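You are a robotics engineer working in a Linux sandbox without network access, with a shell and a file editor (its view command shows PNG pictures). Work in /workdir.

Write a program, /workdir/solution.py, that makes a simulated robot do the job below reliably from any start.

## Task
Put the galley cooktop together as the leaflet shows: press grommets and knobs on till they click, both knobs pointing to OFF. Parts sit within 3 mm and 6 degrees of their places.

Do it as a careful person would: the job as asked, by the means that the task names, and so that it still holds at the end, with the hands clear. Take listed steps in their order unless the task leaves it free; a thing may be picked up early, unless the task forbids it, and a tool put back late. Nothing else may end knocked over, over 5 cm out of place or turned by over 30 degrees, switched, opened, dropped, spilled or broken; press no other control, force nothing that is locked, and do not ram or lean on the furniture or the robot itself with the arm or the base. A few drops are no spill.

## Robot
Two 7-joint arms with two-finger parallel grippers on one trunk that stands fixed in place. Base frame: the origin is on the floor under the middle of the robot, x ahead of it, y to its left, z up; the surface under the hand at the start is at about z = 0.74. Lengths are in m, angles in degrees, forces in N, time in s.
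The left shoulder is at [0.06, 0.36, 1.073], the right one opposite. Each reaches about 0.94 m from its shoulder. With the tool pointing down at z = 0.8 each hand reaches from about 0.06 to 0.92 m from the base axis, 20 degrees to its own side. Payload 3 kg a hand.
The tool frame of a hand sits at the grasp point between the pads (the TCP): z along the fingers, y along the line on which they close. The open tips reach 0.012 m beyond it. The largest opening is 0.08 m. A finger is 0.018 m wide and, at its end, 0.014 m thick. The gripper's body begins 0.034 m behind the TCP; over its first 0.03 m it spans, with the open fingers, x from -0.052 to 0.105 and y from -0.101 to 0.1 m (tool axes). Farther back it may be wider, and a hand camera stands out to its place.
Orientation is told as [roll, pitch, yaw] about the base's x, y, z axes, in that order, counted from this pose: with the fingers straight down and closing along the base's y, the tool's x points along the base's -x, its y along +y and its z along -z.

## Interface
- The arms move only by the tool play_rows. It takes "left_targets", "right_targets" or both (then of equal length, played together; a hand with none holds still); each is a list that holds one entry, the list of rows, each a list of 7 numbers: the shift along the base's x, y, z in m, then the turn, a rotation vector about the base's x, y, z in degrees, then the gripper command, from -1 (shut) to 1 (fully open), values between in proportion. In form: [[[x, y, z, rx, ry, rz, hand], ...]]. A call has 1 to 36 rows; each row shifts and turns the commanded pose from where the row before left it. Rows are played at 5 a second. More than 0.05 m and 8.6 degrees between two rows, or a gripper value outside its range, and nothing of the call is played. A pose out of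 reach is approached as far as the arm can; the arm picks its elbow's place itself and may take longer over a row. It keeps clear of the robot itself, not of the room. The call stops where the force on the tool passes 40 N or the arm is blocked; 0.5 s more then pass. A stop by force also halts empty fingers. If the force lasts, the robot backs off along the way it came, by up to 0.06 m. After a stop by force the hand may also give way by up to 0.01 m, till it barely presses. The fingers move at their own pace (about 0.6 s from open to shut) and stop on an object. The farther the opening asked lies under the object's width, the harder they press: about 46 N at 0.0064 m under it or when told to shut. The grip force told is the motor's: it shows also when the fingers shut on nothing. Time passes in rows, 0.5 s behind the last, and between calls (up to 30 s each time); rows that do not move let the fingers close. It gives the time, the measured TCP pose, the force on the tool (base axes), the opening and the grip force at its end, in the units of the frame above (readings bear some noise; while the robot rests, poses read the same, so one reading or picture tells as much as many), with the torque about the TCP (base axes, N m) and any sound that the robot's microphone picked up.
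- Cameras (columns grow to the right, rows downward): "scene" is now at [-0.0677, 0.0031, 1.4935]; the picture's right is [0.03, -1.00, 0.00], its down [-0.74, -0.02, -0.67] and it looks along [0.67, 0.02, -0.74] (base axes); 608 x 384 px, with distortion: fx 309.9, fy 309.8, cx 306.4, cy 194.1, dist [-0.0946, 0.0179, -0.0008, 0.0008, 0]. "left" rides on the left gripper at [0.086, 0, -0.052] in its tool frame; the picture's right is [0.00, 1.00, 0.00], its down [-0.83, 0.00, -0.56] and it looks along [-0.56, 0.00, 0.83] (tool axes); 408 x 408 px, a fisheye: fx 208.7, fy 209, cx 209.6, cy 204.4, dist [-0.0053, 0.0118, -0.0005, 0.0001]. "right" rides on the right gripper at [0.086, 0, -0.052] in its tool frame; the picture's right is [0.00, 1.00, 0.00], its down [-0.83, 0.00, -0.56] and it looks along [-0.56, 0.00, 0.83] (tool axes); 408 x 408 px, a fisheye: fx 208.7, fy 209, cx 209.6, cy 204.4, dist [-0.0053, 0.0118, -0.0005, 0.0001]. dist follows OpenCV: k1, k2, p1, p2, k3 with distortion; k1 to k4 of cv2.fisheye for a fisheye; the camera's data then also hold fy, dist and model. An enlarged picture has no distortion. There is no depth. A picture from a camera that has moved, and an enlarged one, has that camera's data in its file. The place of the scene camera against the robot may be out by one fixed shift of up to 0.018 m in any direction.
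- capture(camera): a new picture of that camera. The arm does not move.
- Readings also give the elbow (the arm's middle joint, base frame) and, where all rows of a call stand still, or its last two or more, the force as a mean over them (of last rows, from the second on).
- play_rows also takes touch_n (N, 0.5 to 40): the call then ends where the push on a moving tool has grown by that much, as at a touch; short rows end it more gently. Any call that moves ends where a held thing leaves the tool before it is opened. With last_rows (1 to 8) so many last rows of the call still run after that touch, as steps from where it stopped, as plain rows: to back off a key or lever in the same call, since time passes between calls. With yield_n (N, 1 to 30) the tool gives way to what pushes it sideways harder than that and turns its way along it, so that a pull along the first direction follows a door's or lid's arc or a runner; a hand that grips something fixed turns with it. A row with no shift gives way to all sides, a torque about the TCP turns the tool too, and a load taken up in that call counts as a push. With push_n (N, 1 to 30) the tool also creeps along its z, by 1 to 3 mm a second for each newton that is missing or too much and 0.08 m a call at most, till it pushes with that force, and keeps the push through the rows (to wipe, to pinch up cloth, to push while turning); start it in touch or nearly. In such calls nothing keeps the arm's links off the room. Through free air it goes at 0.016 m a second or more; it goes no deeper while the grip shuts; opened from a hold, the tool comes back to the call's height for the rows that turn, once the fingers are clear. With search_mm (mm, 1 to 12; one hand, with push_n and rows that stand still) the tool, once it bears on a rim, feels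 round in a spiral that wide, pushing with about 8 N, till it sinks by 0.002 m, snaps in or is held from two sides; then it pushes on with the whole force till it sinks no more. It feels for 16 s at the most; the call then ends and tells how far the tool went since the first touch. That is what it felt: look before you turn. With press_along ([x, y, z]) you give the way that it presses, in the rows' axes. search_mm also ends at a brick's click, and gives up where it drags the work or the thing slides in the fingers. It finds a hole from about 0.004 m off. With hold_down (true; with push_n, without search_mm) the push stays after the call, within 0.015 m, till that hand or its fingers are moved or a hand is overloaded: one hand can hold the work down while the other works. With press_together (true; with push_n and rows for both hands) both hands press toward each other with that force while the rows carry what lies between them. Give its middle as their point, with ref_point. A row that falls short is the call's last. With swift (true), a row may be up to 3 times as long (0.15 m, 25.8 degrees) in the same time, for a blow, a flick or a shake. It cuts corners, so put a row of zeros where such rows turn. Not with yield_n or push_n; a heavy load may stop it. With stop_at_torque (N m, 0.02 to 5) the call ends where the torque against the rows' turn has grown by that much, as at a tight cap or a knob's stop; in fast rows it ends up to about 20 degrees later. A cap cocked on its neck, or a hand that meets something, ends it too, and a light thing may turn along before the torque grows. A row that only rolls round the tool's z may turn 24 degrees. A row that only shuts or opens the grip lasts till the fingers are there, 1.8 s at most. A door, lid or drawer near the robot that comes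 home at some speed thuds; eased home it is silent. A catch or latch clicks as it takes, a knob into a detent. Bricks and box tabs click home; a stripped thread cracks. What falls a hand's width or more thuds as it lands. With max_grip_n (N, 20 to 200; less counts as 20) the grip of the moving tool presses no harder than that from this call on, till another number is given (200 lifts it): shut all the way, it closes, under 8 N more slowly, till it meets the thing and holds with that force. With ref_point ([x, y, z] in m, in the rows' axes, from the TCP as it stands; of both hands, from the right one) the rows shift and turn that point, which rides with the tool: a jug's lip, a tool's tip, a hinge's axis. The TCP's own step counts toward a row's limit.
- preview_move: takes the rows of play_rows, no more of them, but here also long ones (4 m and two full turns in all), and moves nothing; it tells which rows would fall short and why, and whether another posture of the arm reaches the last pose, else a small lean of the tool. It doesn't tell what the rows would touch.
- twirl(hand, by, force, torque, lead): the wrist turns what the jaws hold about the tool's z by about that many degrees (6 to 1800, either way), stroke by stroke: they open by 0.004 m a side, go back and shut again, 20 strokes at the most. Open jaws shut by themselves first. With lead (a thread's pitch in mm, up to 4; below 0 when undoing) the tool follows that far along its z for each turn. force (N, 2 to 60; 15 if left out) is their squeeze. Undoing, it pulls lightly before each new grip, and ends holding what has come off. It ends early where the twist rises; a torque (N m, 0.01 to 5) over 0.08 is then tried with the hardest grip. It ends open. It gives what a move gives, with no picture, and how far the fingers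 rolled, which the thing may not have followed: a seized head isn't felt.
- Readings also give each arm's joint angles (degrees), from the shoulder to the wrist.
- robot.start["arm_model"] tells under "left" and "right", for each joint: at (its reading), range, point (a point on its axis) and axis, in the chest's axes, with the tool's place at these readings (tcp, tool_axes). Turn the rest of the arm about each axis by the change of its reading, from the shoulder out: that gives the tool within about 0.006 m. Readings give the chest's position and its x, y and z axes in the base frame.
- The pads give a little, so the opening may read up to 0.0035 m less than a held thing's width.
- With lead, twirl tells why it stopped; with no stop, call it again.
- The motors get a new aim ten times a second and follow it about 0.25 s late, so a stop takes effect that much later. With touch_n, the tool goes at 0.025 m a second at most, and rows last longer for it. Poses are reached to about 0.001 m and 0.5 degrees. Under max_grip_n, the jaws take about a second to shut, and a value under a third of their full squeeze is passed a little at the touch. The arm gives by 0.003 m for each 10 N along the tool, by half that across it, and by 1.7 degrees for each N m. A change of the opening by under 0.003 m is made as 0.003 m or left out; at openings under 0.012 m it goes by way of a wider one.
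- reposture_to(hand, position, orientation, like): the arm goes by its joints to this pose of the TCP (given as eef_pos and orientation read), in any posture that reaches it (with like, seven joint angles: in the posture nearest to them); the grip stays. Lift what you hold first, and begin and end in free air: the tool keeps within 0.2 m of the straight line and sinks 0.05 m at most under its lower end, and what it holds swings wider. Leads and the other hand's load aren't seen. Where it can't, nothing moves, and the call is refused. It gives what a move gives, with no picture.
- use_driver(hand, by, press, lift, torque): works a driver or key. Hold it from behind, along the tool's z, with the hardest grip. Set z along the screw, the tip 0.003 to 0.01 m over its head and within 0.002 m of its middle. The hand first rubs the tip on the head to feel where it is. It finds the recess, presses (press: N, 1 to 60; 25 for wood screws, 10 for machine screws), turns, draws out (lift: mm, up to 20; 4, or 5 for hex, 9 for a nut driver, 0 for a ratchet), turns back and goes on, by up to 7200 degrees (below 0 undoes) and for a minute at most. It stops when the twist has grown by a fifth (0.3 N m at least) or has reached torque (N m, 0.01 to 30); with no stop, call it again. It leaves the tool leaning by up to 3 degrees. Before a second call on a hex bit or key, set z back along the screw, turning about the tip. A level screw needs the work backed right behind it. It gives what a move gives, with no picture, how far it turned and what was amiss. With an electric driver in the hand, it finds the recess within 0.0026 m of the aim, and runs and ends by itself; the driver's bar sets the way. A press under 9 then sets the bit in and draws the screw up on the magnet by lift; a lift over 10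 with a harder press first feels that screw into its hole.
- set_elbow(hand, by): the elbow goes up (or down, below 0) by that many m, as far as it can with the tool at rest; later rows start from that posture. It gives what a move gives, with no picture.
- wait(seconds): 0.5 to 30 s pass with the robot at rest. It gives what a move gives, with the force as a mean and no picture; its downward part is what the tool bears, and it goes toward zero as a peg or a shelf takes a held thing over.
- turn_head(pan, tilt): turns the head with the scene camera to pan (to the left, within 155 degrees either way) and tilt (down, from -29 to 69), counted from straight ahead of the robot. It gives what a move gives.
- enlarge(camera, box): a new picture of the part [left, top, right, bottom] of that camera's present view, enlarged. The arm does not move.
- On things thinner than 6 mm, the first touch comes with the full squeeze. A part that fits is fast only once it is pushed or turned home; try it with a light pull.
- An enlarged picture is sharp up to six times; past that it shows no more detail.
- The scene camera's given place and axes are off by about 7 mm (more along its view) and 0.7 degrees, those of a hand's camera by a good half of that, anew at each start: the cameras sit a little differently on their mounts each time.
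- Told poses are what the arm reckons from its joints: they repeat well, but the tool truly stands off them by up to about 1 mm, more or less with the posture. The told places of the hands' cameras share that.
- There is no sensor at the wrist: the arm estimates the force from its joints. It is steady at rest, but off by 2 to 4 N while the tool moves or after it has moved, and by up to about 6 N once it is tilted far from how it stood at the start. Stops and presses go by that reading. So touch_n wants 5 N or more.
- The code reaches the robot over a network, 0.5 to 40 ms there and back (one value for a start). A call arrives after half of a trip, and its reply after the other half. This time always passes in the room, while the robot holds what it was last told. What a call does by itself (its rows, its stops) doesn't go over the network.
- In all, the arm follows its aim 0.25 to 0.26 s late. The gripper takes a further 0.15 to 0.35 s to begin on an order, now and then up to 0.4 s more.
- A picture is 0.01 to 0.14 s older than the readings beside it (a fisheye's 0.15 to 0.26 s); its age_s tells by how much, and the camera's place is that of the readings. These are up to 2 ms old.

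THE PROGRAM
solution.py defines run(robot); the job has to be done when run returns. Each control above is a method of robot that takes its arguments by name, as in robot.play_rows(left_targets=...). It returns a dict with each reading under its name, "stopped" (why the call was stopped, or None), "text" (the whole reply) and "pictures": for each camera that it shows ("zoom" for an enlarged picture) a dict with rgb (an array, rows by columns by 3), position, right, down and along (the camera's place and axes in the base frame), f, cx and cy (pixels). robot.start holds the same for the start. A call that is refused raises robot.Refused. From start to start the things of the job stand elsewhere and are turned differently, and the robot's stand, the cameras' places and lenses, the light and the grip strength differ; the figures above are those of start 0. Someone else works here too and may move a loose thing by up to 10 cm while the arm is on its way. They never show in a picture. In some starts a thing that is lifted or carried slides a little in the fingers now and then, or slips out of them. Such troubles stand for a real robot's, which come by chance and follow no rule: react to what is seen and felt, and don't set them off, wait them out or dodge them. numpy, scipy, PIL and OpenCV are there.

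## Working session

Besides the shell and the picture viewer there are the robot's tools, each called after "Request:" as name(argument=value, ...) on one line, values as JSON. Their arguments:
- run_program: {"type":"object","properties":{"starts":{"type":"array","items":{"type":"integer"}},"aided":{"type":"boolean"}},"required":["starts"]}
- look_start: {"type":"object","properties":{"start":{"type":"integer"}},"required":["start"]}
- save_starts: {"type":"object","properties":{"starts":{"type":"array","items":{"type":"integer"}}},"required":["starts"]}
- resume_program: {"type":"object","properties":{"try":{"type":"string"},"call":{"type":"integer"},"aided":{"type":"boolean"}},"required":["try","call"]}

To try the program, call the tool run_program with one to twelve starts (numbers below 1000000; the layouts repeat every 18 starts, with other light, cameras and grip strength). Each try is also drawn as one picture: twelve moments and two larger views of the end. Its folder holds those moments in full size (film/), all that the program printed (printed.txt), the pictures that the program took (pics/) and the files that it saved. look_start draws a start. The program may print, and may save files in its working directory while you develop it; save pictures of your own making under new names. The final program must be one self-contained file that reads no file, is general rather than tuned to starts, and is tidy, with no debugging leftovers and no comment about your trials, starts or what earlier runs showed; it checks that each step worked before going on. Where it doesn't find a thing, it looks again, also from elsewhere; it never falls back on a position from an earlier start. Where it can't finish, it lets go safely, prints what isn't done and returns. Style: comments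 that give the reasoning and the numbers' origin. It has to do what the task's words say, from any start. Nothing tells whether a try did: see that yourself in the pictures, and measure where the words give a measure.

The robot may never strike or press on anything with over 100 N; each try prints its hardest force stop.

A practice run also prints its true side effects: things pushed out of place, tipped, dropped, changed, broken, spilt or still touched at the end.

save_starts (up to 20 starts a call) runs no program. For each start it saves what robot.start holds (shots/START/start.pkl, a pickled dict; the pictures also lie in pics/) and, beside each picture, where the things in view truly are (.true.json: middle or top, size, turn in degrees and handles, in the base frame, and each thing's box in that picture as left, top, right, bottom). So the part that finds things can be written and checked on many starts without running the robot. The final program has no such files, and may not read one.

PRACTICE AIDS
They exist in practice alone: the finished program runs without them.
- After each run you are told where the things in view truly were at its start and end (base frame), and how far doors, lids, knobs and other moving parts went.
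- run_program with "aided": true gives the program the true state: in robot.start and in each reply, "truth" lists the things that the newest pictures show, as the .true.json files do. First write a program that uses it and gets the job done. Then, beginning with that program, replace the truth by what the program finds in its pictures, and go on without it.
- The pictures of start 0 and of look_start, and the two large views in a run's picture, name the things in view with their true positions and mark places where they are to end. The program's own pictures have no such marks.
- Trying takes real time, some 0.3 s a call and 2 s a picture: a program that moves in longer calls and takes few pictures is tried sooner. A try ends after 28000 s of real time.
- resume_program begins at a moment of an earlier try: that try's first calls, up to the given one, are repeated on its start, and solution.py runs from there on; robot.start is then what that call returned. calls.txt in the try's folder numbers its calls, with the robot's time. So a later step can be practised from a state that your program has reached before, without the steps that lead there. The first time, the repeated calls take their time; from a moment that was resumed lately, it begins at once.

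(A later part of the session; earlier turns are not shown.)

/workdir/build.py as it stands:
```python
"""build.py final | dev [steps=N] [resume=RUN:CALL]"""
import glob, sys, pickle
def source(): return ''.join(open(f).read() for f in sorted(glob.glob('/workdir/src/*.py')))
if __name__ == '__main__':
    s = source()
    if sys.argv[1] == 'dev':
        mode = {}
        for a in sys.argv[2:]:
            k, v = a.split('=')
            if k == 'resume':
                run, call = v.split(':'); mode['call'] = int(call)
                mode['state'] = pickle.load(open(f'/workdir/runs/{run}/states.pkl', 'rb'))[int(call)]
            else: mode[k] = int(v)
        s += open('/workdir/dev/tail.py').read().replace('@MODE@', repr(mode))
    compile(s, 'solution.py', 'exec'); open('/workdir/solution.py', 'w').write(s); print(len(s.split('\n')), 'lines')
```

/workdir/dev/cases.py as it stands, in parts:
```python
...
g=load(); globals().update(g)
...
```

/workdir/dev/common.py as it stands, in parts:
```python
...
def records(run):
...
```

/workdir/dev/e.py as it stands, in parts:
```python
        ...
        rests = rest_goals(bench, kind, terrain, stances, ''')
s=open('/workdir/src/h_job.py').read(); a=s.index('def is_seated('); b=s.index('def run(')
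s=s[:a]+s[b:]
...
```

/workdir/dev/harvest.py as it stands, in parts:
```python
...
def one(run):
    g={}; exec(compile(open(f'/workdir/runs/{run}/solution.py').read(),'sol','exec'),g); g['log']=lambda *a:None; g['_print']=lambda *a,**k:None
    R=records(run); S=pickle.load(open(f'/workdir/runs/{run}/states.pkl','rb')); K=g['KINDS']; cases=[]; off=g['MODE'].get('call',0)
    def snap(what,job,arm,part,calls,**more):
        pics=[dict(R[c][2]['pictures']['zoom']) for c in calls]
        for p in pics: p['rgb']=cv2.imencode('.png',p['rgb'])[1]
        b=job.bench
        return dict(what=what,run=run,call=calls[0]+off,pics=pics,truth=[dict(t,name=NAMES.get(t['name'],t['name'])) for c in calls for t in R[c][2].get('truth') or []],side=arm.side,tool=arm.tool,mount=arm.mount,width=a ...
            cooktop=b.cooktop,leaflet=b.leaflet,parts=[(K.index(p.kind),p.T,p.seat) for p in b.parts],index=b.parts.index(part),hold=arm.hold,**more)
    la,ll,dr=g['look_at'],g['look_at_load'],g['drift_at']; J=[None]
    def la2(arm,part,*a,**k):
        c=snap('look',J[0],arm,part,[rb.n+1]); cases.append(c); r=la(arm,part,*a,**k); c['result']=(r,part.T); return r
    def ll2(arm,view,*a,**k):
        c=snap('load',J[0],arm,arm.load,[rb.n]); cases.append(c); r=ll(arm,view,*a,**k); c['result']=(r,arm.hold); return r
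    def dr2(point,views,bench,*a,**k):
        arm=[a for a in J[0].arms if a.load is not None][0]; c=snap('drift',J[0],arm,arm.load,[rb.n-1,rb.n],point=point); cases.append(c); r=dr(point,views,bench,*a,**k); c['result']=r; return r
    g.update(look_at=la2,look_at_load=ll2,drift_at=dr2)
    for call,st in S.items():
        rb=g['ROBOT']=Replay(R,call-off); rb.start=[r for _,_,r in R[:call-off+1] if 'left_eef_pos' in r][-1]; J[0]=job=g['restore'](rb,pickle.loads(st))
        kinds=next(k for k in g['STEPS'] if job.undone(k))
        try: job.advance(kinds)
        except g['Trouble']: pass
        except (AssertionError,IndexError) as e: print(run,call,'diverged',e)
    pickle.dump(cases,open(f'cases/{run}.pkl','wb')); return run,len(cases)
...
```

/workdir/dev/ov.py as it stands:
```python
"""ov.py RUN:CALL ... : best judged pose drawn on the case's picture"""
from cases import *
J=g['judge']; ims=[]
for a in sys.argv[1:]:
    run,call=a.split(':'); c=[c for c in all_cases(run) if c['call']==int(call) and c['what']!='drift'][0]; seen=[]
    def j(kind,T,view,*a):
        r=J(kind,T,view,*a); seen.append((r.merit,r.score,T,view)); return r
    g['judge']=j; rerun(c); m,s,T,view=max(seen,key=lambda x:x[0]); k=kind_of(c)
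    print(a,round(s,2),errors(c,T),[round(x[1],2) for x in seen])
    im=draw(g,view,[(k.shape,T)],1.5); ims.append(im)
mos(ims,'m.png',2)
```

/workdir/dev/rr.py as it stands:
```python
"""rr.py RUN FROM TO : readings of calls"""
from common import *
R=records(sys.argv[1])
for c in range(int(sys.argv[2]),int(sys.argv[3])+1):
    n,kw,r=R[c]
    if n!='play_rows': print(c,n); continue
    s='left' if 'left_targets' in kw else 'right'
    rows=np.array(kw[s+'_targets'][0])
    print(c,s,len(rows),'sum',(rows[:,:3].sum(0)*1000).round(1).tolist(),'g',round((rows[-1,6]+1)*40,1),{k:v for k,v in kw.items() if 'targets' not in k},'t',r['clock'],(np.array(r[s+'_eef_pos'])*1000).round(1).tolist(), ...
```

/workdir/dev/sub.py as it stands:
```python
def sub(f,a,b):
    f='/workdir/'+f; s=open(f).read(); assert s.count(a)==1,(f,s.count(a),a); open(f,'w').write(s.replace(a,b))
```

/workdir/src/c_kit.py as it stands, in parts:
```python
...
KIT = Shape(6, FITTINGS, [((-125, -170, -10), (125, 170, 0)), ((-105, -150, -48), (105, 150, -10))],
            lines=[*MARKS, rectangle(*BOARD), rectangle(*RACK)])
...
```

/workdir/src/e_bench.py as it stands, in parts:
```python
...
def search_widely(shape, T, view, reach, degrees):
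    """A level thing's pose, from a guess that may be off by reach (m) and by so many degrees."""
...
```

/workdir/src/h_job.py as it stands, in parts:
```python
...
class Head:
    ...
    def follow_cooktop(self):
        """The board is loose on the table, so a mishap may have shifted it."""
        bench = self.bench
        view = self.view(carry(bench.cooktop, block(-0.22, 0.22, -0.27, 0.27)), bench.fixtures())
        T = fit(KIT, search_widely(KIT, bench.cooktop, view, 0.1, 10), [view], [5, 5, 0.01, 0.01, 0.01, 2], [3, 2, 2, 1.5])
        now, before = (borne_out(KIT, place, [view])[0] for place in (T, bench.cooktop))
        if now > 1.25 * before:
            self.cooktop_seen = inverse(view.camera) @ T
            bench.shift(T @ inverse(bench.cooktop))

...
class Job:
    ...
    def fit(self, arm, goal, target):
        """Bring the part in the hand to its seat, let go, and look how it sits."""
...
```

```bash
cd /workdir/dev && python - <<'E'
from sub import sub
sub('src/h_job.py','''        T = fit(KIT, search_widely(KIT, bench.cooktop, view, 0.1, 10), [view], [5, 5, 0.01, 0.01, 0.01, 2], [3, 2, 2, 1.5])
''','''        T = search_widely(KIT, bench.cooktop, view, 0.1, 10)
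        T = fit(KIT, T, [view], [5, 5, 0.01, 0.01, 0.01, 2], [3, 2, 2, 1.5])
''')
E
export OMP_NUM_THREADS=1; cat plan.py | head -30; time python plan.py 2>&1 | tail -25 | cut -c1-200; cd ..; python build.py dev cap=12 drop=22 drops=4; rm -rf src_018; cp -r src src_018
```

```text
from common import *
from multiprocessing import Pool
g=load(); globals().update(g)
np.set_printoptions(suppress=True,precision=1,linewidth=200)
R0=records('010_start0')
def tvec(T): return f'{(T[:3,3]*1000).round().astype(int).tolist()} {Rotation.from_matrix((T@TOOL_DOWN)[:3,:3]).as_euler("xyz",degrees=True).round(0).astype(int).tolist()}'
def one(L):
    S=pickle.load(open(f'bench_{L}.pkl','rb')); b=Bench(); b.cooktop,b.leaflet=S['cooktop'],S['leaflet']; b.parts=[Part(KINDS[k],T) for k,T in S['parts']]
    rb=Replay(R0); arms=[Arm(rb,'left'),Arm(rb,'right')]
    for a in arms: a.tool=pose((0.36,0.72*a.sign,1.1))@TOOL_DOWN
    out=[f'layout {L} cooktop {(b.cooktop[:3,3]*1000).round()}']; t0=time.process_time(); moves=0
    for kinds in STEPS:
        for _ in range(14):
            parts=sorted([p for p in b.parts if p.kind in kinds and p.seat is None],key=lambda p:p.T[2,2])
            if not parts: break
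            for p in parts:
                t=time.process_time(); pl=plan_for(p,arms,b,Terrain(b,[q for q in b.parts if q is not p])); tilt=angle_between(p.T[:3,2],UP)/DEG
                loc=(carry(inverse(b.cooktop),p.middle)*1000).round()
                if pl is None: out.append(f'   NONE {p.kind.name} at {loc} tilt {tilt:.0f} {time.process_time()-t:.1f}s'); continue
                moves+=1
                if VERB or pl.cost>9 or pl.goal.seat is None: out.append(f'   {p.kind.name} at {loc} tilt {tilt:.0f}: {pl.arm.side} cost {pl.cost:.1f} seat {pl.goal.seat} {tvec(pl.grasp)} -> {tvec(pl.target@pl.handle)} {time.process_time()-t:.1f}s')
                p.T,p.seat=pl.target,pl.goal.seat
                if 100<angle_between(p.T[:3,2],UP)/DEG<120: p.T=squared_up(p.kind,p.T); p.T=p.T@pose(p.kind.shape.middle)@pitched(-20)@pose(-p.kind.shape.middle); p.T=raised(p.T,-.003)
                for a in arms: a.tool=a.parking if a is not pl.arm else raised(pl.target@pl.handle,.03)
                break
            else:
                out.append('   STUCK')
                for p in parts: p.seat=b.open_seats(p.kind)[0]; p.T=b.cooktop@p.kind.seats[p.seat]
                break
    out[0]+=f' moves {moves} cpu {time.process_time()-t0:.0f}'
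layout 6 cooktop [410.  30. 797.] moves 14 cpu 3
layout 7 cooktop [510.  80. 797.] moves 14 cpu 3
layout 8 cooktop [460. -20. 797.] moves 17 cpu 5
   grommet at [  -4. -440.  -46.] tilt 180: right cost 8.0 seat None [456, -464, 757] [0, 40, -90] -> [523, -22, 814] [0, -30, 150] 0.4s
   grommet at [ -71. -364.  -39.] tilt 93: right cost 16.6 seat None [389, -377, 767] [0, 33, 93] -> [361, -135, 813] [0, -60, -30] 0.9s
   grommet at [60.  0.  9.] tilt 90: right cost 9.1 seat None [514, -16, 814] [0, 40, 150] -> [529, -50, 814] [0, -50, 180] 0.9s
layout 9 cooktop [660. 130. 797.] moves 15 cpu 3
   grommet at [-108. -364.  -39.] tilt 91: right cost 12.0 seat None [551, -226, 767] [0, 41, 99] -> [574, 2, 814] [0, -50, 120] 0.8s
layout 10 cooktop [510. 130. 797.] moves 14 cpu 3
   grommet at [ -16. -444.  -48.] tilt 89: right cost 13.9 seat 2 [494, -325, 756] [0, -29, 90] -> [605, -15, 810] [0, 60, -45] 0.1s
   grommet at [  72. -446.  -48.] tilt 89: right cost 25.3 seat 0 [582, -328, 755] [0, 49, -89] -> [604, 150, 810] [0, -40, 135] 0.1s
layout 11 cooktop [410.  80. 797.] moves 16 cpu 10
   grommet at [-176. -368.  -48.] tilt 91: left cost 6.6 seat None [234, -288, 757] [0, 29, -7] -> [499, 52, 816] [0, 10, -60] 6.2s
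   grommet at [ 90. -30.   9.] tilt 90: right cost 9.4 seat None [496, 56, 814] [0, 40, 120] -> [479, 80, 814] [0, -50, 180] 1.2s
   grommet at [ -71. -451.  -49.] tilt 88: right cost 11.8 seat 2 [341, -382, 756] [0, -28, 101] -> [506, -63, 810] [0, 60, -30] 0.1s
layout 12 cooktop [660.  30. 797.] moves 16 cpu 4
   grommet at [ -31. -437.  -43.] tilt 180: right cost 6.8 seat None [629, -413, 757] [0, 40, -90] -> [599, 30, 815] [0, -30, 30] 0.5s
   grommet at [-60.   0.   9.] tilt 90: left cost 9.1 seat None [606, 34, 814] [0, 40, 30] -> [604, 158, 814] [0, -50, -120] 1.0s
layout 13 cooktop [560.  30. 797.] moves 14 cpu 2
layout 14 cooktop [510. 130. 797.] moves 14 cpu 2
   grommet at [-126. -449.  -48.] tilt 89: right cost 26.0 seat 2 [382, -330, 755] [0, 49, -100] -> [604, -14, 810] [0, -40, 135] 0.1s
layout 15 cooktop [560.  30. 797.] moves 14 cpu 3
layout 16 cooktop [460.  30. 797.] moves 14 cpu 3
layout 17 cooktop [410.  80. 797.] moves 14 cpu 2
   grommet at [  38. -449.  -48.] tilt 84: right cost 15.9 seat 2 [441, -380, 756] [0, -24, 60] -> [505, -61, 812] [0, 60, -15] 0.1s
2079 lines
real	0m32.793s
user	0m59.457s
sys	0m2.367s
```

Request:
run_program(starts=[57,59,62,63,64,65,66,69], aided=true)

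```text
start 57: the program ran to its end; ended at 649 s after 508 calls; force stops 1, the hardest at 40 N; side effects: none; picture: runs/018_start57/film.png
truly, at the start (base frame, m): pan support middle [0.376, 0.409, 0.768], turned 30.0 degrees; pan support middle [0.554, 0.402, 0.772], turned 88.0 degrees; large burner crown middle [0.593, -0.284, 0.759], turned 135.0 degrees; large burner disc middle [0.644, -0.379, 0.753], turned -120.0 degrees; small burner crown middle [0.512, -0.2, 0.759], turned -124.0 degrees; small burner disc middle [0.475, -0.295, 0.756], turned -90.0 degrees; knob bezel middle [0.405, -0.205, 0.753], turned -90.0 degrees; knob bezel middle [0.405, -0.29, 0.753], turned -90.0 degrees; rubber grommet middle [0.333, -0.389, 0.758], turned -91.0 degrees; rubber grommet middle [0.409, -0.419, 0.748], turned -28.0 degrees; rubber grommet middle [0.422, -0.334, 0.757], turned 170.0 degrees; rubber grommet middle [0.657, -0.283, 0.749], turned -168.0 degrees; cooktop knob middle [0.296, 0.102, 0.759], turned 111.0 degrees; cooktop knob middle [0.335, -0.29, 0.762], turned -125.0 degrees; cooktop body middle [0.46, 0.03, 0.783], turned -90.0 degrees; cooktop kit board middle [0.47, 0.03, 0.75], turned -90.0 degrees
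truly, at the end (base frame, m): pan support middle [0.493, -0.052, 0.821], turned 0.0 degrees; pan support middle [0.492, 0.112, 0.821], turned 0.0 degrees; large burner crown middle [0.492, 0.112, 0.809], turned 180.0 degrees; large burner disc middle [0.493, 0.113, 0.821], turned -48.0 degrees; small burner crown middle [0.492, -0.052, 0.809], turned -139.0 degrees; small burner disc middle [0.493, -0.052, 0.821], turned -54.0 degrees; knob bezel middle [0.374, -0.03, 0.801], turned -90.0 degrees; knob bezel middle [0.374, 0.09, 0.801], turned -44.0 degrees; rubber grommet middle [0.435, 0.006, 0.798], turned -77.0 degrees; rubber grommet middle [0.435, 0.17, 0.798], turned 174.0 degrees; rubber grommet middle [0.55, 0.055, 0.798], turned -136.0 degrees; rubber grommet middle [0.55, -0.109, 0.798], turned -120.0 degrees; cooktop knob middle [0.374, 0.09, 0.819], turned -90.0 degrees; cooktop knob middle [0.374, -0.03, 0.819], turned -90.0 degrees
Looking round again: the grommet slipped out of the right hand.
Looking round again: the grommet slipped out of the right hand.
Looking round again: the small burner disc slipped out of the right hand.
Looking round again: the bezel slipped out of the left hand.
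The cooktop is put together.

start 59: the program ran to its end; ended at 611 s after 430 calls; force stops 0; side effects: none; picture: runs/018_start59/film.png
truly, at the start (base frame, m): pan support middle [0.519, 0.386, 0.772], turned 154.0 degrees; pan support middle [0.73, 0.351, 0.772], turned 169.0 degrees; large burner crown middle [0.748, -0.332, 0.759], turned 61.0 degrees; large burner disc middle [0.735, -0.226, 0.756], turned -123.0 degrees; small burner crown middle [0.573, -0.362, 0.753], turned -27.0 degrees; small burner disc middle [0.625, -0.245, 0.756], turned -90.0 degrees; knob bezel middle [0.565, -0.125, 0.753], turned -4.0 degrees; knob bezel middle [0.554, -0.211, 0.753], turned 73.0 degrees; rubber grommet middle [0.654, -0.333, 0.758], turned 56.0 degrees; rubber grommet middle [0.551, -0.292, 0.758], turned 77.0 degrees; rubber grommet middle [0.613, -0.184, 0.758], turned -45.0 degrees; rubber grommet middle [0.83, -0.167, 0.748], turned 65.0 degrees; cooktop knob middle [0.472, -0.258, 0.762], turned -94.0 degrees; cooktop knob middle [0.447, -0.334, 0.759], turned -127.0 degrees; cooktop body middle [0.61, 0.08, 0.783], turned -90.0 degrees; cooktop kit board middle [0.62, 0.08, 0.75], turned -90.0 degrees
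truly, at the end (base frame, m): pan support middle [0.642, 0.162, 0.821], turned -180.0 degrees; pan support middle [0.642, -0.002, 0.821], turned 90.0 degrees; large burner crown middle [0.643, 0.162, 0.809], turned -149.0 degrees; large burner disc middle [0.643, 0.162, 0.821], turned -93.0 degrees; small burner crown middle [0.642, -0.003, 0.809], turned -25.0 degrees; small burner disc middle [0.642, -0.003, 0.821], turned -72.0 degrees; knob bezel middle [0.525, 0.14, 0.801], turned -38.0 degrees; knob bezel middle [0.524, 0.02, 0.801], turned 72.0 degrees; rubber grommet middle [0.7, -0.06, 0.798], turned 93.0 degrees; rubber grommet middle [0.585, 0.219, 0.798], turned -148.0 degrees; rubber grommet middle [0.585, 0.055, 0.798], turned -45.0 degrees; rubber grommet middle [0.7, 0.104, 0.798], turned 87.0 degrees; cooktop knob middle [0.524, 0.02, 0.819], turned -90.0 degrees; cooktop knob middle [0.524, 0.14, 0.819], turned -90.0 degrees
Looking round again: the grommet isn't where it was seen.
Looking round again: the large burner crown slipped out of the right hand.
Looking round again: the pan support slipped out of the left hand.
The cooktop is put together.

start 62: the program ran to its end; ended at 574 s after 459 calls; force stops 0; side effects: none; picture: runs/018_start62/film.png
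truly, at the start (base frame, m): pan support middle [0.379, 0.319, 0.772], turned 177.0 degrees; pan support middle [0.599, 0.293, 0.772], turned 119.0 degrees; large burner crown middle [0.613, -0.254, 0.759], turned -113.0 degrees; large burner disc middle [0.586, -0.347, 0.756], turned -169.0 degrees; small burner crown middle [0.512, -0.27, 0.759], turned -97.0 degrees; small burner disc middle [0.475, -0.345, 0.756], turned -90.0 degrees; knob bezel middle [0.405, -0.255, 0.753], turned -90.0 degrees; knob bezel middle [0.405, -0.34, 0.753], turned -90.0 degrees; rubber grommet middle [0.355, -0.415, 0.759], turned -90.0 degrees; rubber grommet middle [0.39, -0.385, 0.757], turned -174.0 degrees; rubber grommet middle [0.457, -0.462, 0.749], turned 85.0 degrees; rubber grommet middle [0.649, -0.323, 0.749], turned -81.0 degrees; cooktop knob middle [0.295, -0.02, 0.759], turned -57.0 degrees; cooktop knob middle [0.306, -0.354, 0.762], turned 121.0 degrees; cooktop body middle [0.46, -0.02, 0.783], turned -90.0 degrees; galley cooktop leaflet middle [0.817, 0.001, 0.873], turned -91.0 degrees
truly, at the end (base frame, m): pan support middle [0.492, 0.063, 0.821], turned -180.0 degrees; pan support middle [0.493, -0.102, 0.821], turned 90.0 degrees; large burner crown middle [0.493, 0.062, 0.809], turned -128.0 degrees; large burner disc middle [0.493, 0.063, 0.821], turned -125.0 degrees; small burner crown middle [0.493, -0.102, 0.809], turned -127.0 degrees; small burner disc middle [0.492, -0.101, 0.821], turned -60.0 degrees; knob bezel middle [0.374, 0.04, 0.801], turned -105.0 degrees; knob bezel middle [0.375, -0.08, 0.801], turned -90.0 degrees; rubber grommet middle [0.435, 0.12, 0.798], turned 60.0 degrees; rubber grommet middle [0.435, -0.044, 0.798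], turned -75.0 degrees; rubber grommet middle [0.55, 0.005, 0.798], turned 56.0 degrees; rubber grommet middle [0.55, -0.159, 0.798], turned -60.0 degrees; cooktop knob middle [0.374, -0.08, 0.819], turned -90.0 degrees; cooktop knob middle [0.374, 0.04, 0.819], turned -90.0 degrees
Looking round again: the grommet slipped out of the right hand.
Looking round again: the small burner crown slipped out of the right hand.
The cooktop is put together.

start 63: the program ran to its end; ended at 663 s after 479 calls; force stops 0; side effects: none; picture: runs/018_start63/film.png
truly, at the start (base frame, m): pan support middle [0.573, 0.517, 0.768], turned -131.0 degrees; pan support middle [0.765, 0.446, 0.772], turned -128.0 degrees; large burner crown middle [0.769, -0.119, 0.759], turned 3.0 degrees; large burner disc middle [0.826, -0.285, 0.756], turned -33.0 degrees; small burner crown middle [0.678, -0.117, 0.759], turned 37.0 degrees; small burner disc middle [0.675, -0.195, 0.756], turned -90.0 degrees; knob bezel middle [0.605, -0.105, 0.753], turned -90.0 degrees; knob bezel middle [0.605, -0.19, 0.753], turned -90.0 degrees; rubber grommet middle [0.65, -0.284, 0.758], turned -157.0 degrees; rubber grommet middle [0.522, -0.309, 0.749], turned -53.0 degrees; rubber grommet middle [0.553, -0.234, 0.757], turned 10.0 degrees; cooktop knob middle [0.523, -0.089, 0.762], turned 93.0 degrees; cooktop knob middle [0.494, -0.202, 0.758], turned 25.0 degrees; cooktop body middle [0.66, 0.13, 0.783], turned -90.0 degrees; cooktop kit board middle [0.67, 0.13, 0.75], turned -90.0 degrees
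truly, at the end (base frame, m): pan support middle [0.692, 0.212, 0.821], turned -90.0 degrees; pan support middle [0.693, 0.048, 0.821], turned 180.0 degrees; large burner crown middle [0.693, 0.212, 0.809], turned 90.0 degrees; large burner disc middle [0.693, 0.212, 0.821], turned 16.0 degrees; small burner crown middle [0.692, 0.048, 0.809], turned 23.0 degrees; small burner disc middle [0.692, 0.047, 0.821], turned -60.0 degrees; knob bezel middle [0.574, 0.07, 0.801], turned -60.0 degrees; knob bezel middle [0.575, 0.189, 0.801], turned -60.0 degrees; rubber grommet middle [0.635, 0.105, 0.798], turned -134.0 degrees; rubber grommet middle [0.75, -0.01, 0.798], turned 45.0 degrees; rubber grommet middle [0.75, 0.154, 0.798], turned -174.0 degrees; rubber grommet middle [0.635, 0.269, 0.798], turned 106.0 degrees; cooktop knob middle [0.574, 0.19, 0.819], turned -89.0 degrees; cooktop knob middle [0.574, 0.07, 0.819], turned -90.0 degrees
Looking round again: the grommet slipped out of the right hand.
Looking round again: the grommet slipped out of the right hand.
Looking round again: the grommet slipped out of the left hand.
Looking round again: the grommet slipped out of the left hand.
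Looking round again: the large burner crown isn't where it was seen.
The cooktop is put together.

start 64: the program ran to its end; ended at 617 s after 475 calls; force stops 1, the hardest at 40 N; side effects: none; picture: runs/018_start64/film.png
truly, at the start (base frame, m): pan support middle [0.433, 0.384, 0.772], turned 179.0 degrees; pan support middle [0.588, 0.47, 0.772], turned -82.0 degrees; large burner crown middle [0.682, -0.159, 0.759], turned -2.0 degrees; large burner disc middle [0.61, -0.195, 0.756], turned -90.0 degrees; small burner crown middle [0.534, -0.132, 0.759], turned 12.0 degrees; small burner disc middle [0.525, -0.195, 0.756], turned -90.0 degrees; knob bezel middle [0.455, -0.105, 0.753], turned -90.0 degrees; knob bezel middle [0.447, -0.202, 0.753], turned 92.0 degrees; rubber grommet middle [0.508, -0.066, 0.758], turned -57.0 degrees; rubber grommet middle [0.393, -0.287, 0.758], turned 80.0 degrees; rubber grommet middle [0.494, -0.314, 0.748], turned -178.0 degrees; rubber grommet middle [0.582, -0.317, 0.748], turned 1.0 degrees; cooktop knob middle [0.385, -0.105, 0.762], turned -40.0 degrees; cooktop knob middle [0.366, -0.194, 0.762], turned -60.0 degrees; cooktop body middle [0.51, 0.13, 0.783], turned -90.0 degrees; cooktop kit board middle [0.52, 0.13, 0.75], turned -90.0 degrees
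truly, at the end (base frame, m): pan support middle [0.543, 0.048, 0.821], turned 180.0 degrees; pan support middle [0.542, 0.212, 0.821], turned -90.0 degrees; large burner crown middle [0.543, 0.212, 0.809], turned 28.0 degrees; large burner disc middle [0.543, 0.212, 0.821], turned -45.0 degrees; small burner crown middle [0.542, 0.048, 0.809], turned 15.0 degrees; small burner disc middle [0.542, 0.047, 0.821], turned -75.0 degrees; knob bezel middle [0.424, 0.07, 0.801], turned -72.0 degrees; knob bezel middle [0.425, 0.19, 0.801], turned 137.0 degrees; rubber grommet middle [0.6, -0.01, 0.798], turned -76.0 degrees; rubber grommet middle [0.485, 0.105, 0.798], turned 90.0 degrees; rubber grommet middle [0.485, 0.269, 0.798], turned -105.0 degrees; rubber grommet middle [0.6, 0.154, 0.798], turned -44.0 degrees; cooktop knob middle [0.424, 0.07, 0.819], turned -90.0 degrees; cooktop knob middle [0.424, 0.19, 0.819], turned -90.0 degrees
Looking round again: the grommet slipped out of the right hand.
Looking round again: the grommet isn't to be seen in the hand.
Looking round again: the grommet slipped out of the right hand.
Looking round again: the small burner crown slipped out of the right hand.
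The cooktop is put together.

start 65: the program ran to its end; ended at 819 s after 564 calls; force stops 2, the hardest at 40 N; side effects: none; picture: runs/018_start65/film.png
truly, at the start (base frame, m): pan support middle [0.309, 0.377, 0.772], turned -66.0 degrees; pan support middle [0.569, 0.424, 0.772], turned -47.0 degrees; large burner crown middle [0.581, -0.02, 0.759], turned 176.0 degrees; large burner disc middle [0.501, -0.182, 0.756], turned -119.0 degrees; small burner crown middle [0.425, -0.155, 0.759], turned -90.0 degrees; small burner disc middle [0.425, -0.245, 0.756], turned -90.0 degrees; knob bezel middle [0.425, -0.352, 0.752], turned 142.0 degrees; knob bezel middle [0.355, -0.24, 0.753], turned -90.0 degrees; rubber grommet middle [0.278, -0.339, 0.758], turned 8.0 degrees; rubber grommet middle [0.339, -0.371, 0.748], turned -169.0 degrees; rubber grommet middle [0.234, -0.288, 0.748], turned -97.0 degrees; rubber grommet middle [0.57, -0.174, 0.758], turned -104.0 degrees; cooktop knob middle [0.243, -0.204, 0.758], turned -72.0 degrees; cooktop knob middle [0.344, -0.138, 0.762], turned 86.0 degrees; cooktop body middle [0.41, 0.08, 0.783], turned -90.0 degrees; cooktop kit board middle [0.42, 0.08, 0.75], turned -90.0 degrees
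truly, at the end (base frame, m): pan support middle [0.442, 0.162, 0.821], turned -90.0 degrees; pan support middle [0.442, -0.002, 0.821], turned -90.0 degrees; large burner crown middle [0.442, 0.162, 0.809], turned 130.0 degrees; large burner disc middle [0.442, 0.162, 0.821], turned -89.0 degrees; small burner crown middle [0.443, -0.003, 0.809], turned -105.0 degrees; small burner disc middle [0.443, -0.003, 0.821], turned -75.0 degrees; knob bezel middle [0.325, 0.14, 0.801], turned -52.0 degrees; knob bezel middle [0.324, 0.02, 0.801], turned -75.0 degrees; rubber grommet middle [0.385, 0.219, 0.798], turned -72.0 degrees; rubber grommet middle [0.5, -0.06, 0.798], turned 14.0 degrees; rubber grommet middle [0.5, 0.104, 0.798], turned -74.0 degrees; rubber grommet middle [0.385, 0.055, 0.798], turned -105.0 degrees; cooktop knob middle [0.324, 0.02, 0.819], turned -90.0 degrees; cooktop knob middle [0.324, 0.14, 0.819], turned -90.0 degrees
Looking round again: the large burner crown isn't where it was seen.
Looking round again: the large burner crown slipped out of the right hand.
Looking round again: the pan support slipped out of the right hand.
Looking round again: the knob slipped out of the left hand.
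The cooktop is put together.

start 66: the program ran to its end; ended at 672 s after 506 calls; force stops 0; side effects: none; picture: runs/018_start66/film.png
truly, at the start (base frame, m): pan support middle [0.589, 0.359, 0.772], turned -91.0 degrees; pan support middle [0.756, 0.327, 0.772], turned 20.0 degrees; large burner crown middle [0.785, -0.253, 0.759], turned 92.0 degrees; large burner disc middle [0.846, -0.342, 0.753], turned 155.0 degrees; small burner crown middle [0.689, -0.209, 0.759], turned 147.0 degrees; small burner disc middle [0.675, -0.295, 0.756], turned -90.0 degrees; knob bezel middle [0.602, -0.224, 0.753], turned -73.0 degrees; knob bezel middle [0.605, -0.29, 0.753], turned -90.0 degrees; rubber grommet middle [0.505, -0.41, 0.749], turned 17.0 degrees; rubber grommet middle [0.633, -0.41, 0.749], turned 45.0 degrees; rubber grommet middle [0.706, -0.397, 0.758], turned -156.0 degrees; rubber grommet middle [0.831, -0.172, 0.758], turned 119.0 degrees; cooktop knob middle [0.494, -0.15, 0.758], turned 95.0 degrees; cooktop knob middle [0.535, -0.29, 0.762], turned -125.0 degrees; cooktop body middle [0.66, 0.03, 0.783], turned -90.0 degrees; cooktop kit board middle [0.67, 0.03, 0.75], turned -90.0 degrees
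truly, at the end (base frame, m): pan support middle [0.692, 0.112, 0.821], turned -90.0 degrees; pan support middle [0.692, -0.052, 0.821], turned 0.0 degrees; large burner crown middle [0.693, 0.112, 0.809], turned 129.0 degrees; large burner disc middle [0.693, 0.112, 0.821], turned -170.0 degrees; small burner crown middle [0.692, -0.052, 0.809], turned 117.0 degrees; small burner disc middle [0.693, -0.051, 0.821], turned -74.0 degrees; knob bezel middle [0.575, 0.09, 0.801], turned -74.0 degrees; knob bezel middle [0.575, -0.029, 0.801], turned -91.0 degrees; rubber grommet middle [0.75, -0.109, 0.798], turned 0.0 degrees; rubber grommet middle [0.635, 0.006, 0.798], turned 107.0 degrees; rubber grommet middle [0.75, 0.055, 0.798], turned -30.0 degrees; rubber grommet middle [0.635, 0.17, 0.798], turned 165.0 degrees; cooktop knob middle [0.574, 0.09, 0.819], turned -90.0 degrees; cooktop knob middle [0.574, -0.03, 0.819], turned -90.0 degrees
Looking round again: the large burner crown slipped out of the right hand.
Looking round again: the large burner disc can't be fitted as it is held.
Looking round again: the large burner disc slipped out of the left hand.
Looking round again: the small burner disc slipped out of the right hand.
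Looking round again: the knob slipped out of the right hand.
The cooktop is put together.

start 69: the program ran to its end; ended at 486 s after 411 calls; force stops 0; side effects: none; picture: runs/018_start69/film.png
truly, at the start (base frame, m): pan support middle [0.502, 0.372, 0.772], turned -141.0 degrees; pan support middle [0.704, 0.343, 0.768], turned 16.0 degrees; large burner crown middle [0.703, -0.205, 0.759], turned 111.0 degrees; large burner disc middle [0.751, -0.293, 0.752], turned -16.0 degrees; small burner crown middle [0.422, -0.272, 0.759], turned 21.0 degrees; small burner disc middle [0.575, -0.295, 0.756], turned -90.0 degrees; knob bezel middle [0.505, -0.205, 0.753], turned -90.0 degrees; knob bezel middle [0.505, -0.29, 0.753], turned -90.0 degrees; rubber grommet middle [0.551, -0.397, 0.758], turned 10.0 degrees; rubber grommet middle [0.512, -0.341, 0.758], turned 127.0 degrees; rubber grommet middle [0.612, -0.217, 0.758], turned 80.0 degrees; rubber grommet middle [0.631, -0.289, 0.758], turned -56.0 degrees; cooktop knob middle [0.412, -0.19, 0.762], turned -123.0 degrees; cooktop knob middle [0.416, -0.394, 0.762], turned -124.0 degrees; cooktop body middle [0.56, 0.03, 0.783], turned -90.0 degrees; cooktop kit board middle [0.57, 0.03, 0.75], turned -90.0 degrees
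truly, at the end (base frame, m): pan support middle [0.593, 0.112, 0.821], turned -90.0 degrees; pan support middle [0.592, -0.052, 0.821], turned -90.0 degrees; large burner crown middle [0.592, 0.113, 0.809], turned 96.0 degrees; large burner disc middle [0.593, 0.113, 0.821], turned 46.0 degrees; small burner crown middle [0.593, -0.052, 0.809], turned 27.0 degrees; small burner disc middle [0.593, -0.052, 0.821], turned -76.0 degrees; knob bezel middle [0.474, -0.03, 0.801], turned -74.0 degrees; knob bezel middle [0.474, 0.09, 0.801], turned -11.0 degrees; rubber grommet middle [0.65, -0.109, 0.798], turned -30.0 degrees; rubber grommet middle [0.535, 0.17, 0.798], turned 118.0 degrees; rubber grommet middle [0.535, 0.006, 0.798], turned 76.0 degrees; rubber grommet middle [0.65, 0.055, 0.798], turned -23.0 degrees; cooktop knob middle [0.474, 0.09, 0.819], turned -90.0 degrees; cooktop knob middle [0.474, -0.03, 0.819], turned -91.0 degrees
Looking round again: the grommet slipped out of the right hand.
Looking round again: the small burner crown slipped out of the right hand.
Looking round again: the bezel slipped out of the right hand.
The cooktop is put together.
```

```bash
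cd /workdir/dev; for s in 57 64 65; do echo "=== $s"; W=230 ./L 018_start$s | grep -B4 -A3 'passed its limit'; done; echo; for s in 59 63 64 65 66; do echo "=== $s"; W=230 ./L 018_start$s | grep -B4 -A2 "isn't where\|isn't to be\|can't be fitted"; done; grep -c FORCED ../runs/018*/log.txt
```

```text
=== 57
[440 560s] plan bezel mid[374.1,-30,801.1] tilt0 left cost -0.3 seat 1 grasp [374.1,-30,810.9] rpy[0,0,-75] place [374.3,-29.9,810.8] rpy[0,0,-75]
[443 564s] gripped 0.0425 36.9 off [-0.2,-0.8,0.1]
[446 566s] load True score 1.22 w 0.0425 shift [-0.4,0.4,0.1] turn [0.1,0,0.1]
[447 566s] drift [-0.4,-0.1,0.3] -0.04
[449 569s] ! {'touch_n': 7} the force on the tool passed its limit at 40 N (the readings are from after the stop) 
[449 569s] lowered True off [0.3,-0.3,0.1]
[452 571s] look True score 1.75 bezel mid[373.8,-30.1,801.2] tilt0 moved [-0.1,-0.1,-0.2]
[452 571s] offset [-0.1,-0.1,-0.2] mm 0.0 deg
=== 64
[464 600s] lowered True off [0.9,-0.3,2.8]
[467 602s] look True score 1.87 knob mid[424.4,190.4,821] tilt0 moved [0.4,0.2,2.1]
[467 602s] offset [0.4,0.2,2.1] mm 0.4 deg
[467 602s] press knob mid[424.7,189.8,819] tilt0
[471 606s] ! {'push_n': 30,'press_along': [0,0,-1]} the force on the tool passed its limit at 40 N (the readings are from after the stop) snap 
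[475 616s] unwound left [-68,-16,16,131,5,64,-54] [-19,-17,-29,130,-9,65,-43]
[475 616s] PRINT The cooktop is put together.
[475 616s] end
=== 65
[114 197s] lowered True off [0.3,-0.9,-1]
[117 199s] look True score 1.32 grommet mid[383.8,54.7,800.7] tilt0 moved [0.2,-0.4,1.9]
[117 199s] offset [0.2,-0.4,1.9] mm 0.0 deg
[117 199s] press grommet mid[384.5,55.4,798.6] tilt0
[121 204s] ! {'push_n': 30,'press_along': [0,0,-1]} the force on the tool passed its limit at 40 N (the readings are from after the stop) snap 
[124 205s] plan grommet mid[277.7,-338.6,758.8] tilt0 left cost 4.4 seat 1 grasp [278.3,-338.5,773.2] rpy[0,20,15] place [384.9,218.9,813] rpy[0,20,-60]
[127 209s] look True score 1.43 grommet mid[276,-339.4,758.5] tilt0 moved [-1.7,-0.8,-0.3]
[129 209s] plan grommet mid[276,-339.4,758.5] tilt0 left cost 3.6 seat 1 grasp [276.6,-339.3,773] rpy[0,20,15] place [384.9,218.9,813] rpy[0,20,-60]
--
[389 607s] plan bezel mid[428.3,-353.4,752.7] tilt23 right cost 1.9 seat 0 grasp [428.3,-357.2,761.7] rpy[0,23,-91] place [324,140,811.3] rpy[0,0,75]
[392 612s] gripped 0.0425 33.3 off [-0.8,-0.3,-0.4]
[395 619s] load True score 0.98 w 0.0425 shift [0.1,0,0.5] turn [-0.1,0.2,-0.1]
[396 619s] drift [0.2,0.6,-0.1] 0.1
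[398 622s] ! {'touch_n': 7} the force on the tool passed its limit at 40 N (the readings are from after the stop) 
[398 622s] lowered True off [0.1,1.2,-0.1]
[401 624s] look True score 1.12 bezel mid[324.7,141.1,801.6] tilt0 moved [0.5,0.5,0.2]
[401 624s] offset [0.5,0.5,0.2] mm 0.0 deg

=== 59
[19 45s] calibrated left mount [1.7,0.1,1.6] [0.1,0.1,0.2] cooktop [610.1,80.1,797] [0,0,0.1]
[25 56s] calibrated right mount [-2.2,-0.5,-1.9] [0,-0.3,0.1] cooktop [610.5,79.7,796.8] [0,0,-0.2]
[27 56s] plan grommet mid[830,-167.2,748.5] tilt91 right cost 13.5 seat None grasp [819.3,-162.5,755.5] rpy[0,31,156] place [613.8,-46.3,818] rpy[0,-60,120]
[30 60s] look False score -1.64 grommet mid[830,-167.2,748.5] tilt91 moved [0,0,0]
[30 60s] PRINT Looking round again: the grommet isn't where it was seen.
[42 67s] plan grommet mid[897.5,-172.6,748.5] tilt90 right cost 12.8 seat None grasp [890.3,-170.3,757.2] rpy[0,40,162] place [524.6,-47.7,813.9] rpy[0,-50,120]
[45 104s] look True score 1.17 grommet mid[896.3,-171.9,748.4] tilt90 moved [-1.2,0.7,-0.1]
=== 63
[251 402s] press grommet mid[749.5,154.3,798] tilt0
[255 408s] ! {'push_n': 30,'press_along': [0,0,-1]} None snap 
[260 414s] plan large burner crown mid[769,-119,759.5] tilt0 right cost 7.2 seat 0 grasp [768.6,-118.5,774.4] rpy[0,20,135] place [691.6,211.5,824.4] rpy[0,20,-150]
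[263 420s] look False score -3.37 large burner crown mid[769,-119,759.5] tilt0 moved [0,0,0]
[263 420s] PRINT Looking round again: the large burner crown isn't where it was seen.
[266 428s] unwound right [-58,-15,7,131,2,64,-52] [-18,-17,-30,130,-9,65,-43]
[276 428s] plan small burner crown mid[678,-117,759.5] tilt0 right cost 2.7 seat 0 grasp [678,-117,773] rpy[0,0,75] place [692,47.8,823] rpy[0,0,60]
=== 64
[91 145s] plan grommet mid[493.6,-313.7,748.7] tilt90 right cost 11.7 seat 2 grasp [493.9,-325.3,755.8] rpy[0,-30,91] place [605.1,-14.9,809.6] rpy[0,60,-45]
[94 148s] ! {} the held thing left the tool 
[95 149s] gripped 0.0145 4.2 off [0.4,0.8,0.6]
[98 155s] load False score -0.82 w 0.0145 shift [0,0,0] turn [0,0,0]
[98 155s] PRINT Looking round again: the grommet isn't to be seen in the hand.
[104 162s] look True score 1.07 grommet mid[599,38.4,806.1] tilt0 moved [-2.3,-1.5,-2.5]
[107 169s] unwound right [-64,-15,12,131,4,64,-53] [-18,-17,-29,130,-9,65,-43]
=== 65
[167 256s] look True score 1.51 small burner crown mid[443.6,-0.4,809] tilt0 moved [1.1,0.9,-1.1]
[167 256s] offset [1.1,0.9,-1.1] mm 0.0 deg
[169 256s] plan large burner crown mid[566.3,-19.8,775.2] tilt0 right cost 0.4 seat 0 grasp [566.3,-19.8,788.7] rpy[0,0,15] place [442.1,161.9,823.6] rpy[0,0,75]
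[172 258s] look False score -1.69 large burner crown mid[566.3,-19.8,775.2] tilt0 moved [0,0,0]
[172 258s] PRINT Looking round again: the large burner crown isn't where it was seen.
 missing ['large burner crown']
[185 301s] by hand 
=== 66
[225 318s] plan large burner disc mid[845.9,-340.6,753] tilt21 right cost 5.2 seat 0 grasp [848.2,-340.2,764.2] rpy[5,10,167] place [690,111.7,832.9] rpy[0,30,-165]
[228 323s] gripped 0.0565 39.7 off [0.2,1.1,0.1]
[231 327s] load True score 0.79 w 0.0563 shift [-1.7,-1.4,1.6] turn [-0.2,-7.6,-0.2]
[234 328s] load True score 1.52 w 0.0563 shift [1.9,0.1,-2.7] turn [1.7,7.6,0.3]
[234 328s] PRINT Looking round again: the large burner disc can't be fitted as it is held.
[240 335s] look True score 1.61 large burner disc mid[630.4,59.2,805.6] tilt0 moved [0.4,-1.4,0.6]
[252 341s] plan large burner disc mid[630.9,58.9,804.7] tilt0 left cost 4.2 seat 0 grasp [630.9,58.9,815.7] rpy[0,0,-90] place [691.9,112.2,832.6] rpy[0,0,-45]
../runs/018_start57/log.txt:4
../runs/018_start59/log.txt:2
../runs/018_start62/log.txt:2
../runs/018_start63/log.txt:4
../runs/018_start64/log.txt:3
../runs/018_start65/log.txt:2
../runs/018_start66/log.txt:4
../runs/018_start69/log.txt:3
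```

```bash
cd /workdir/dev && export OMP_NUM_THREADS=1 && python harvest.py 018_start64 018_start66 2>&1 | tail -8; python ov.py 018_start64:98 018_start64:104 018_start66:231 018_start66:234 | cut -c1-150; python rr.py 018_start64 92 99
```

```text
Traceback (most recent call last):
  File "/workdir/dev/harvest.py", line 30, in <module>
    for r in Pool(2).imap(one,sys.argv[1:]): print(r)
             ~~~~~~~~~~~~^^^^^^^^^^^^^^^^^^
KeyError: 'scene'
92 right 2 sum [-0.4, 0.4, -10.0] g 27.0 {} t 145.8 [494.0, -325.6, 775.5] [0.1, -29.9, 91.3] F [3.9, 1.6, 1.2] w 0.0273 0.1 None
93 right 5 sum [-0.1, 0.3, -19.7] g 27.0 {'touch_n': 7} t 147.3 [494.3, -324.5, 756.3] [0.0, -29.9, 91.3] F [3.2, 0.4, 1.2] w 0.0273 0.1 None
94 right 2 sum [0.0, 0.0, 0.0] g 15.0 {} t 148.4 [494.3, -324.5, 756.4] [0.0, -29.9, 91.3] F [3.2, 0.4, 1.3] w 0.0145 4.0 stopped in row 1 (right hand): the held thing left the tool; the commanded pose is now the measured 
95 right 2 sum [0.0, 0.0, 0.0] g 15.0 {} t 149.4 [494.3, -324.5, 756.4] [0.0, -29.9, 91.3] F [3.2, 0.4, 1.3] w 0.0145 4.2 None
96 preview_move
97 right 26 sum [111.2, 309.2, 74.5] g 15.0 {} t 155.1 [605.9, -15.0, 830.8] [0.0, 59.9, -45.0] F [2.3, 0.3, 1.9] w 0.0145 4.1 None
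98 enlarge
99 preview_moveTraceback (most recent call last):
  File "/workdir/dev/ov.py", line 5, in <module>
    run,call=a.split(':'); c=[c for c in all_cases(run) if c['call']==int(call) and c['what']!='drift'][0]; seen=[]
                             ~~~~~~~~~~~~~~~~~~~~~~~~~~~~~~~~~~~~~~~~~~~~~~~~~~~~~~~~~~~~~~~~~~~~~~~~~~^^^
IndexError: list index out of range
```

View /workdir/dev/m.png

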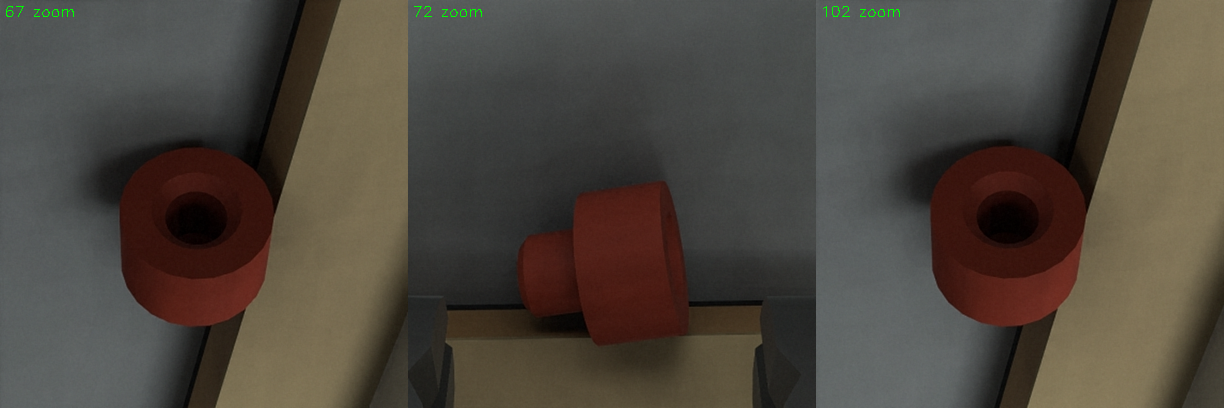

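```bash
cd /workdir/dev && export OMP_NUM_THREADS=1 && python - <<'E'
from sub import sub
sub('dev/harvest.py',"    R=records(run); S=","    if '_play' in g: g['Arm'].play=g['_play']\n    R=records(run); S=")
E
python harvest.py 018_start64 018_start66 2>&1 | tail -8 | cut -c1-150; python ov.py 018_start64:98 018_start64:104 018_start66:231 018_start66:234 | cut -c1-150
```

```text
('018_start64', 65)
('018_start66', 65)
018_start64:98 -0.82 (array([ 0. , -3.2, -8.4]), np.float64(83.09027807338738), 0) [np.float64(-0.89), np.float64(-0.91), np.float64(-0.98), np.float6Traceback (most recent call last):
  File "/workdir/dev/ov.py", line 5, in <module>
    run,call=a.split(':'); c=[c for c in all_cases(run) if c['call']==int(call) and c['what']!='drift'][0]; seen=[]
                             ~~~~~~~~~~~~~~~~~~~~~~~~~~~~~~~~~~~~~~~~~~~~~~~~~~~~~~~~~~~~~~~~~~~~~~~~~~^^^
IndexError: list index out of range
```

View /workdir/dev/m.png

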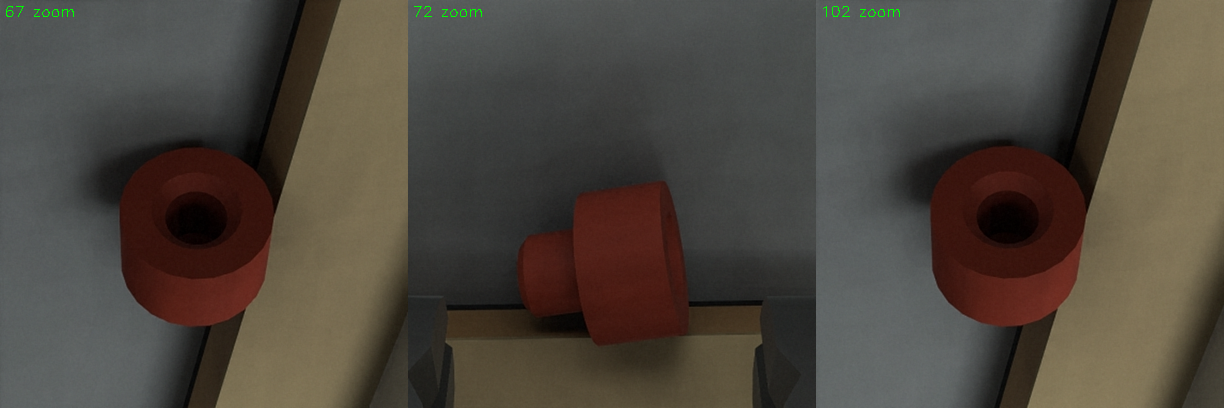

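```bash
cd /workdir/dev && export OMP_NUM_THREADS=1 && python ov.py 018_start64:98 018_start66:231 018_start66:234 | cut -c1-150
```

```text
018_start64:98 -0.82 (array([ 0. , -3.2, -8.4]), np.float64(83.09027807338738), 0) [np.float64(-0.89), np.float64(-0.91), np.float64(-0.98), np.float6
018_start66:231 0.79 (array([-3.3, -1.6,  1.6]), np.float64(6.673455350245749), 0) [np.float64(0.25), np.float64(0.21), np.float64(0.44), np.float64(0
018_start66:234 1.52 (array([-1.2, -1.5, -1.6]), np.float64(-0.1996066009876074), 0) [np.float64(0.0), np.float64(1.18), np.float64(1.51), np.float64(
```

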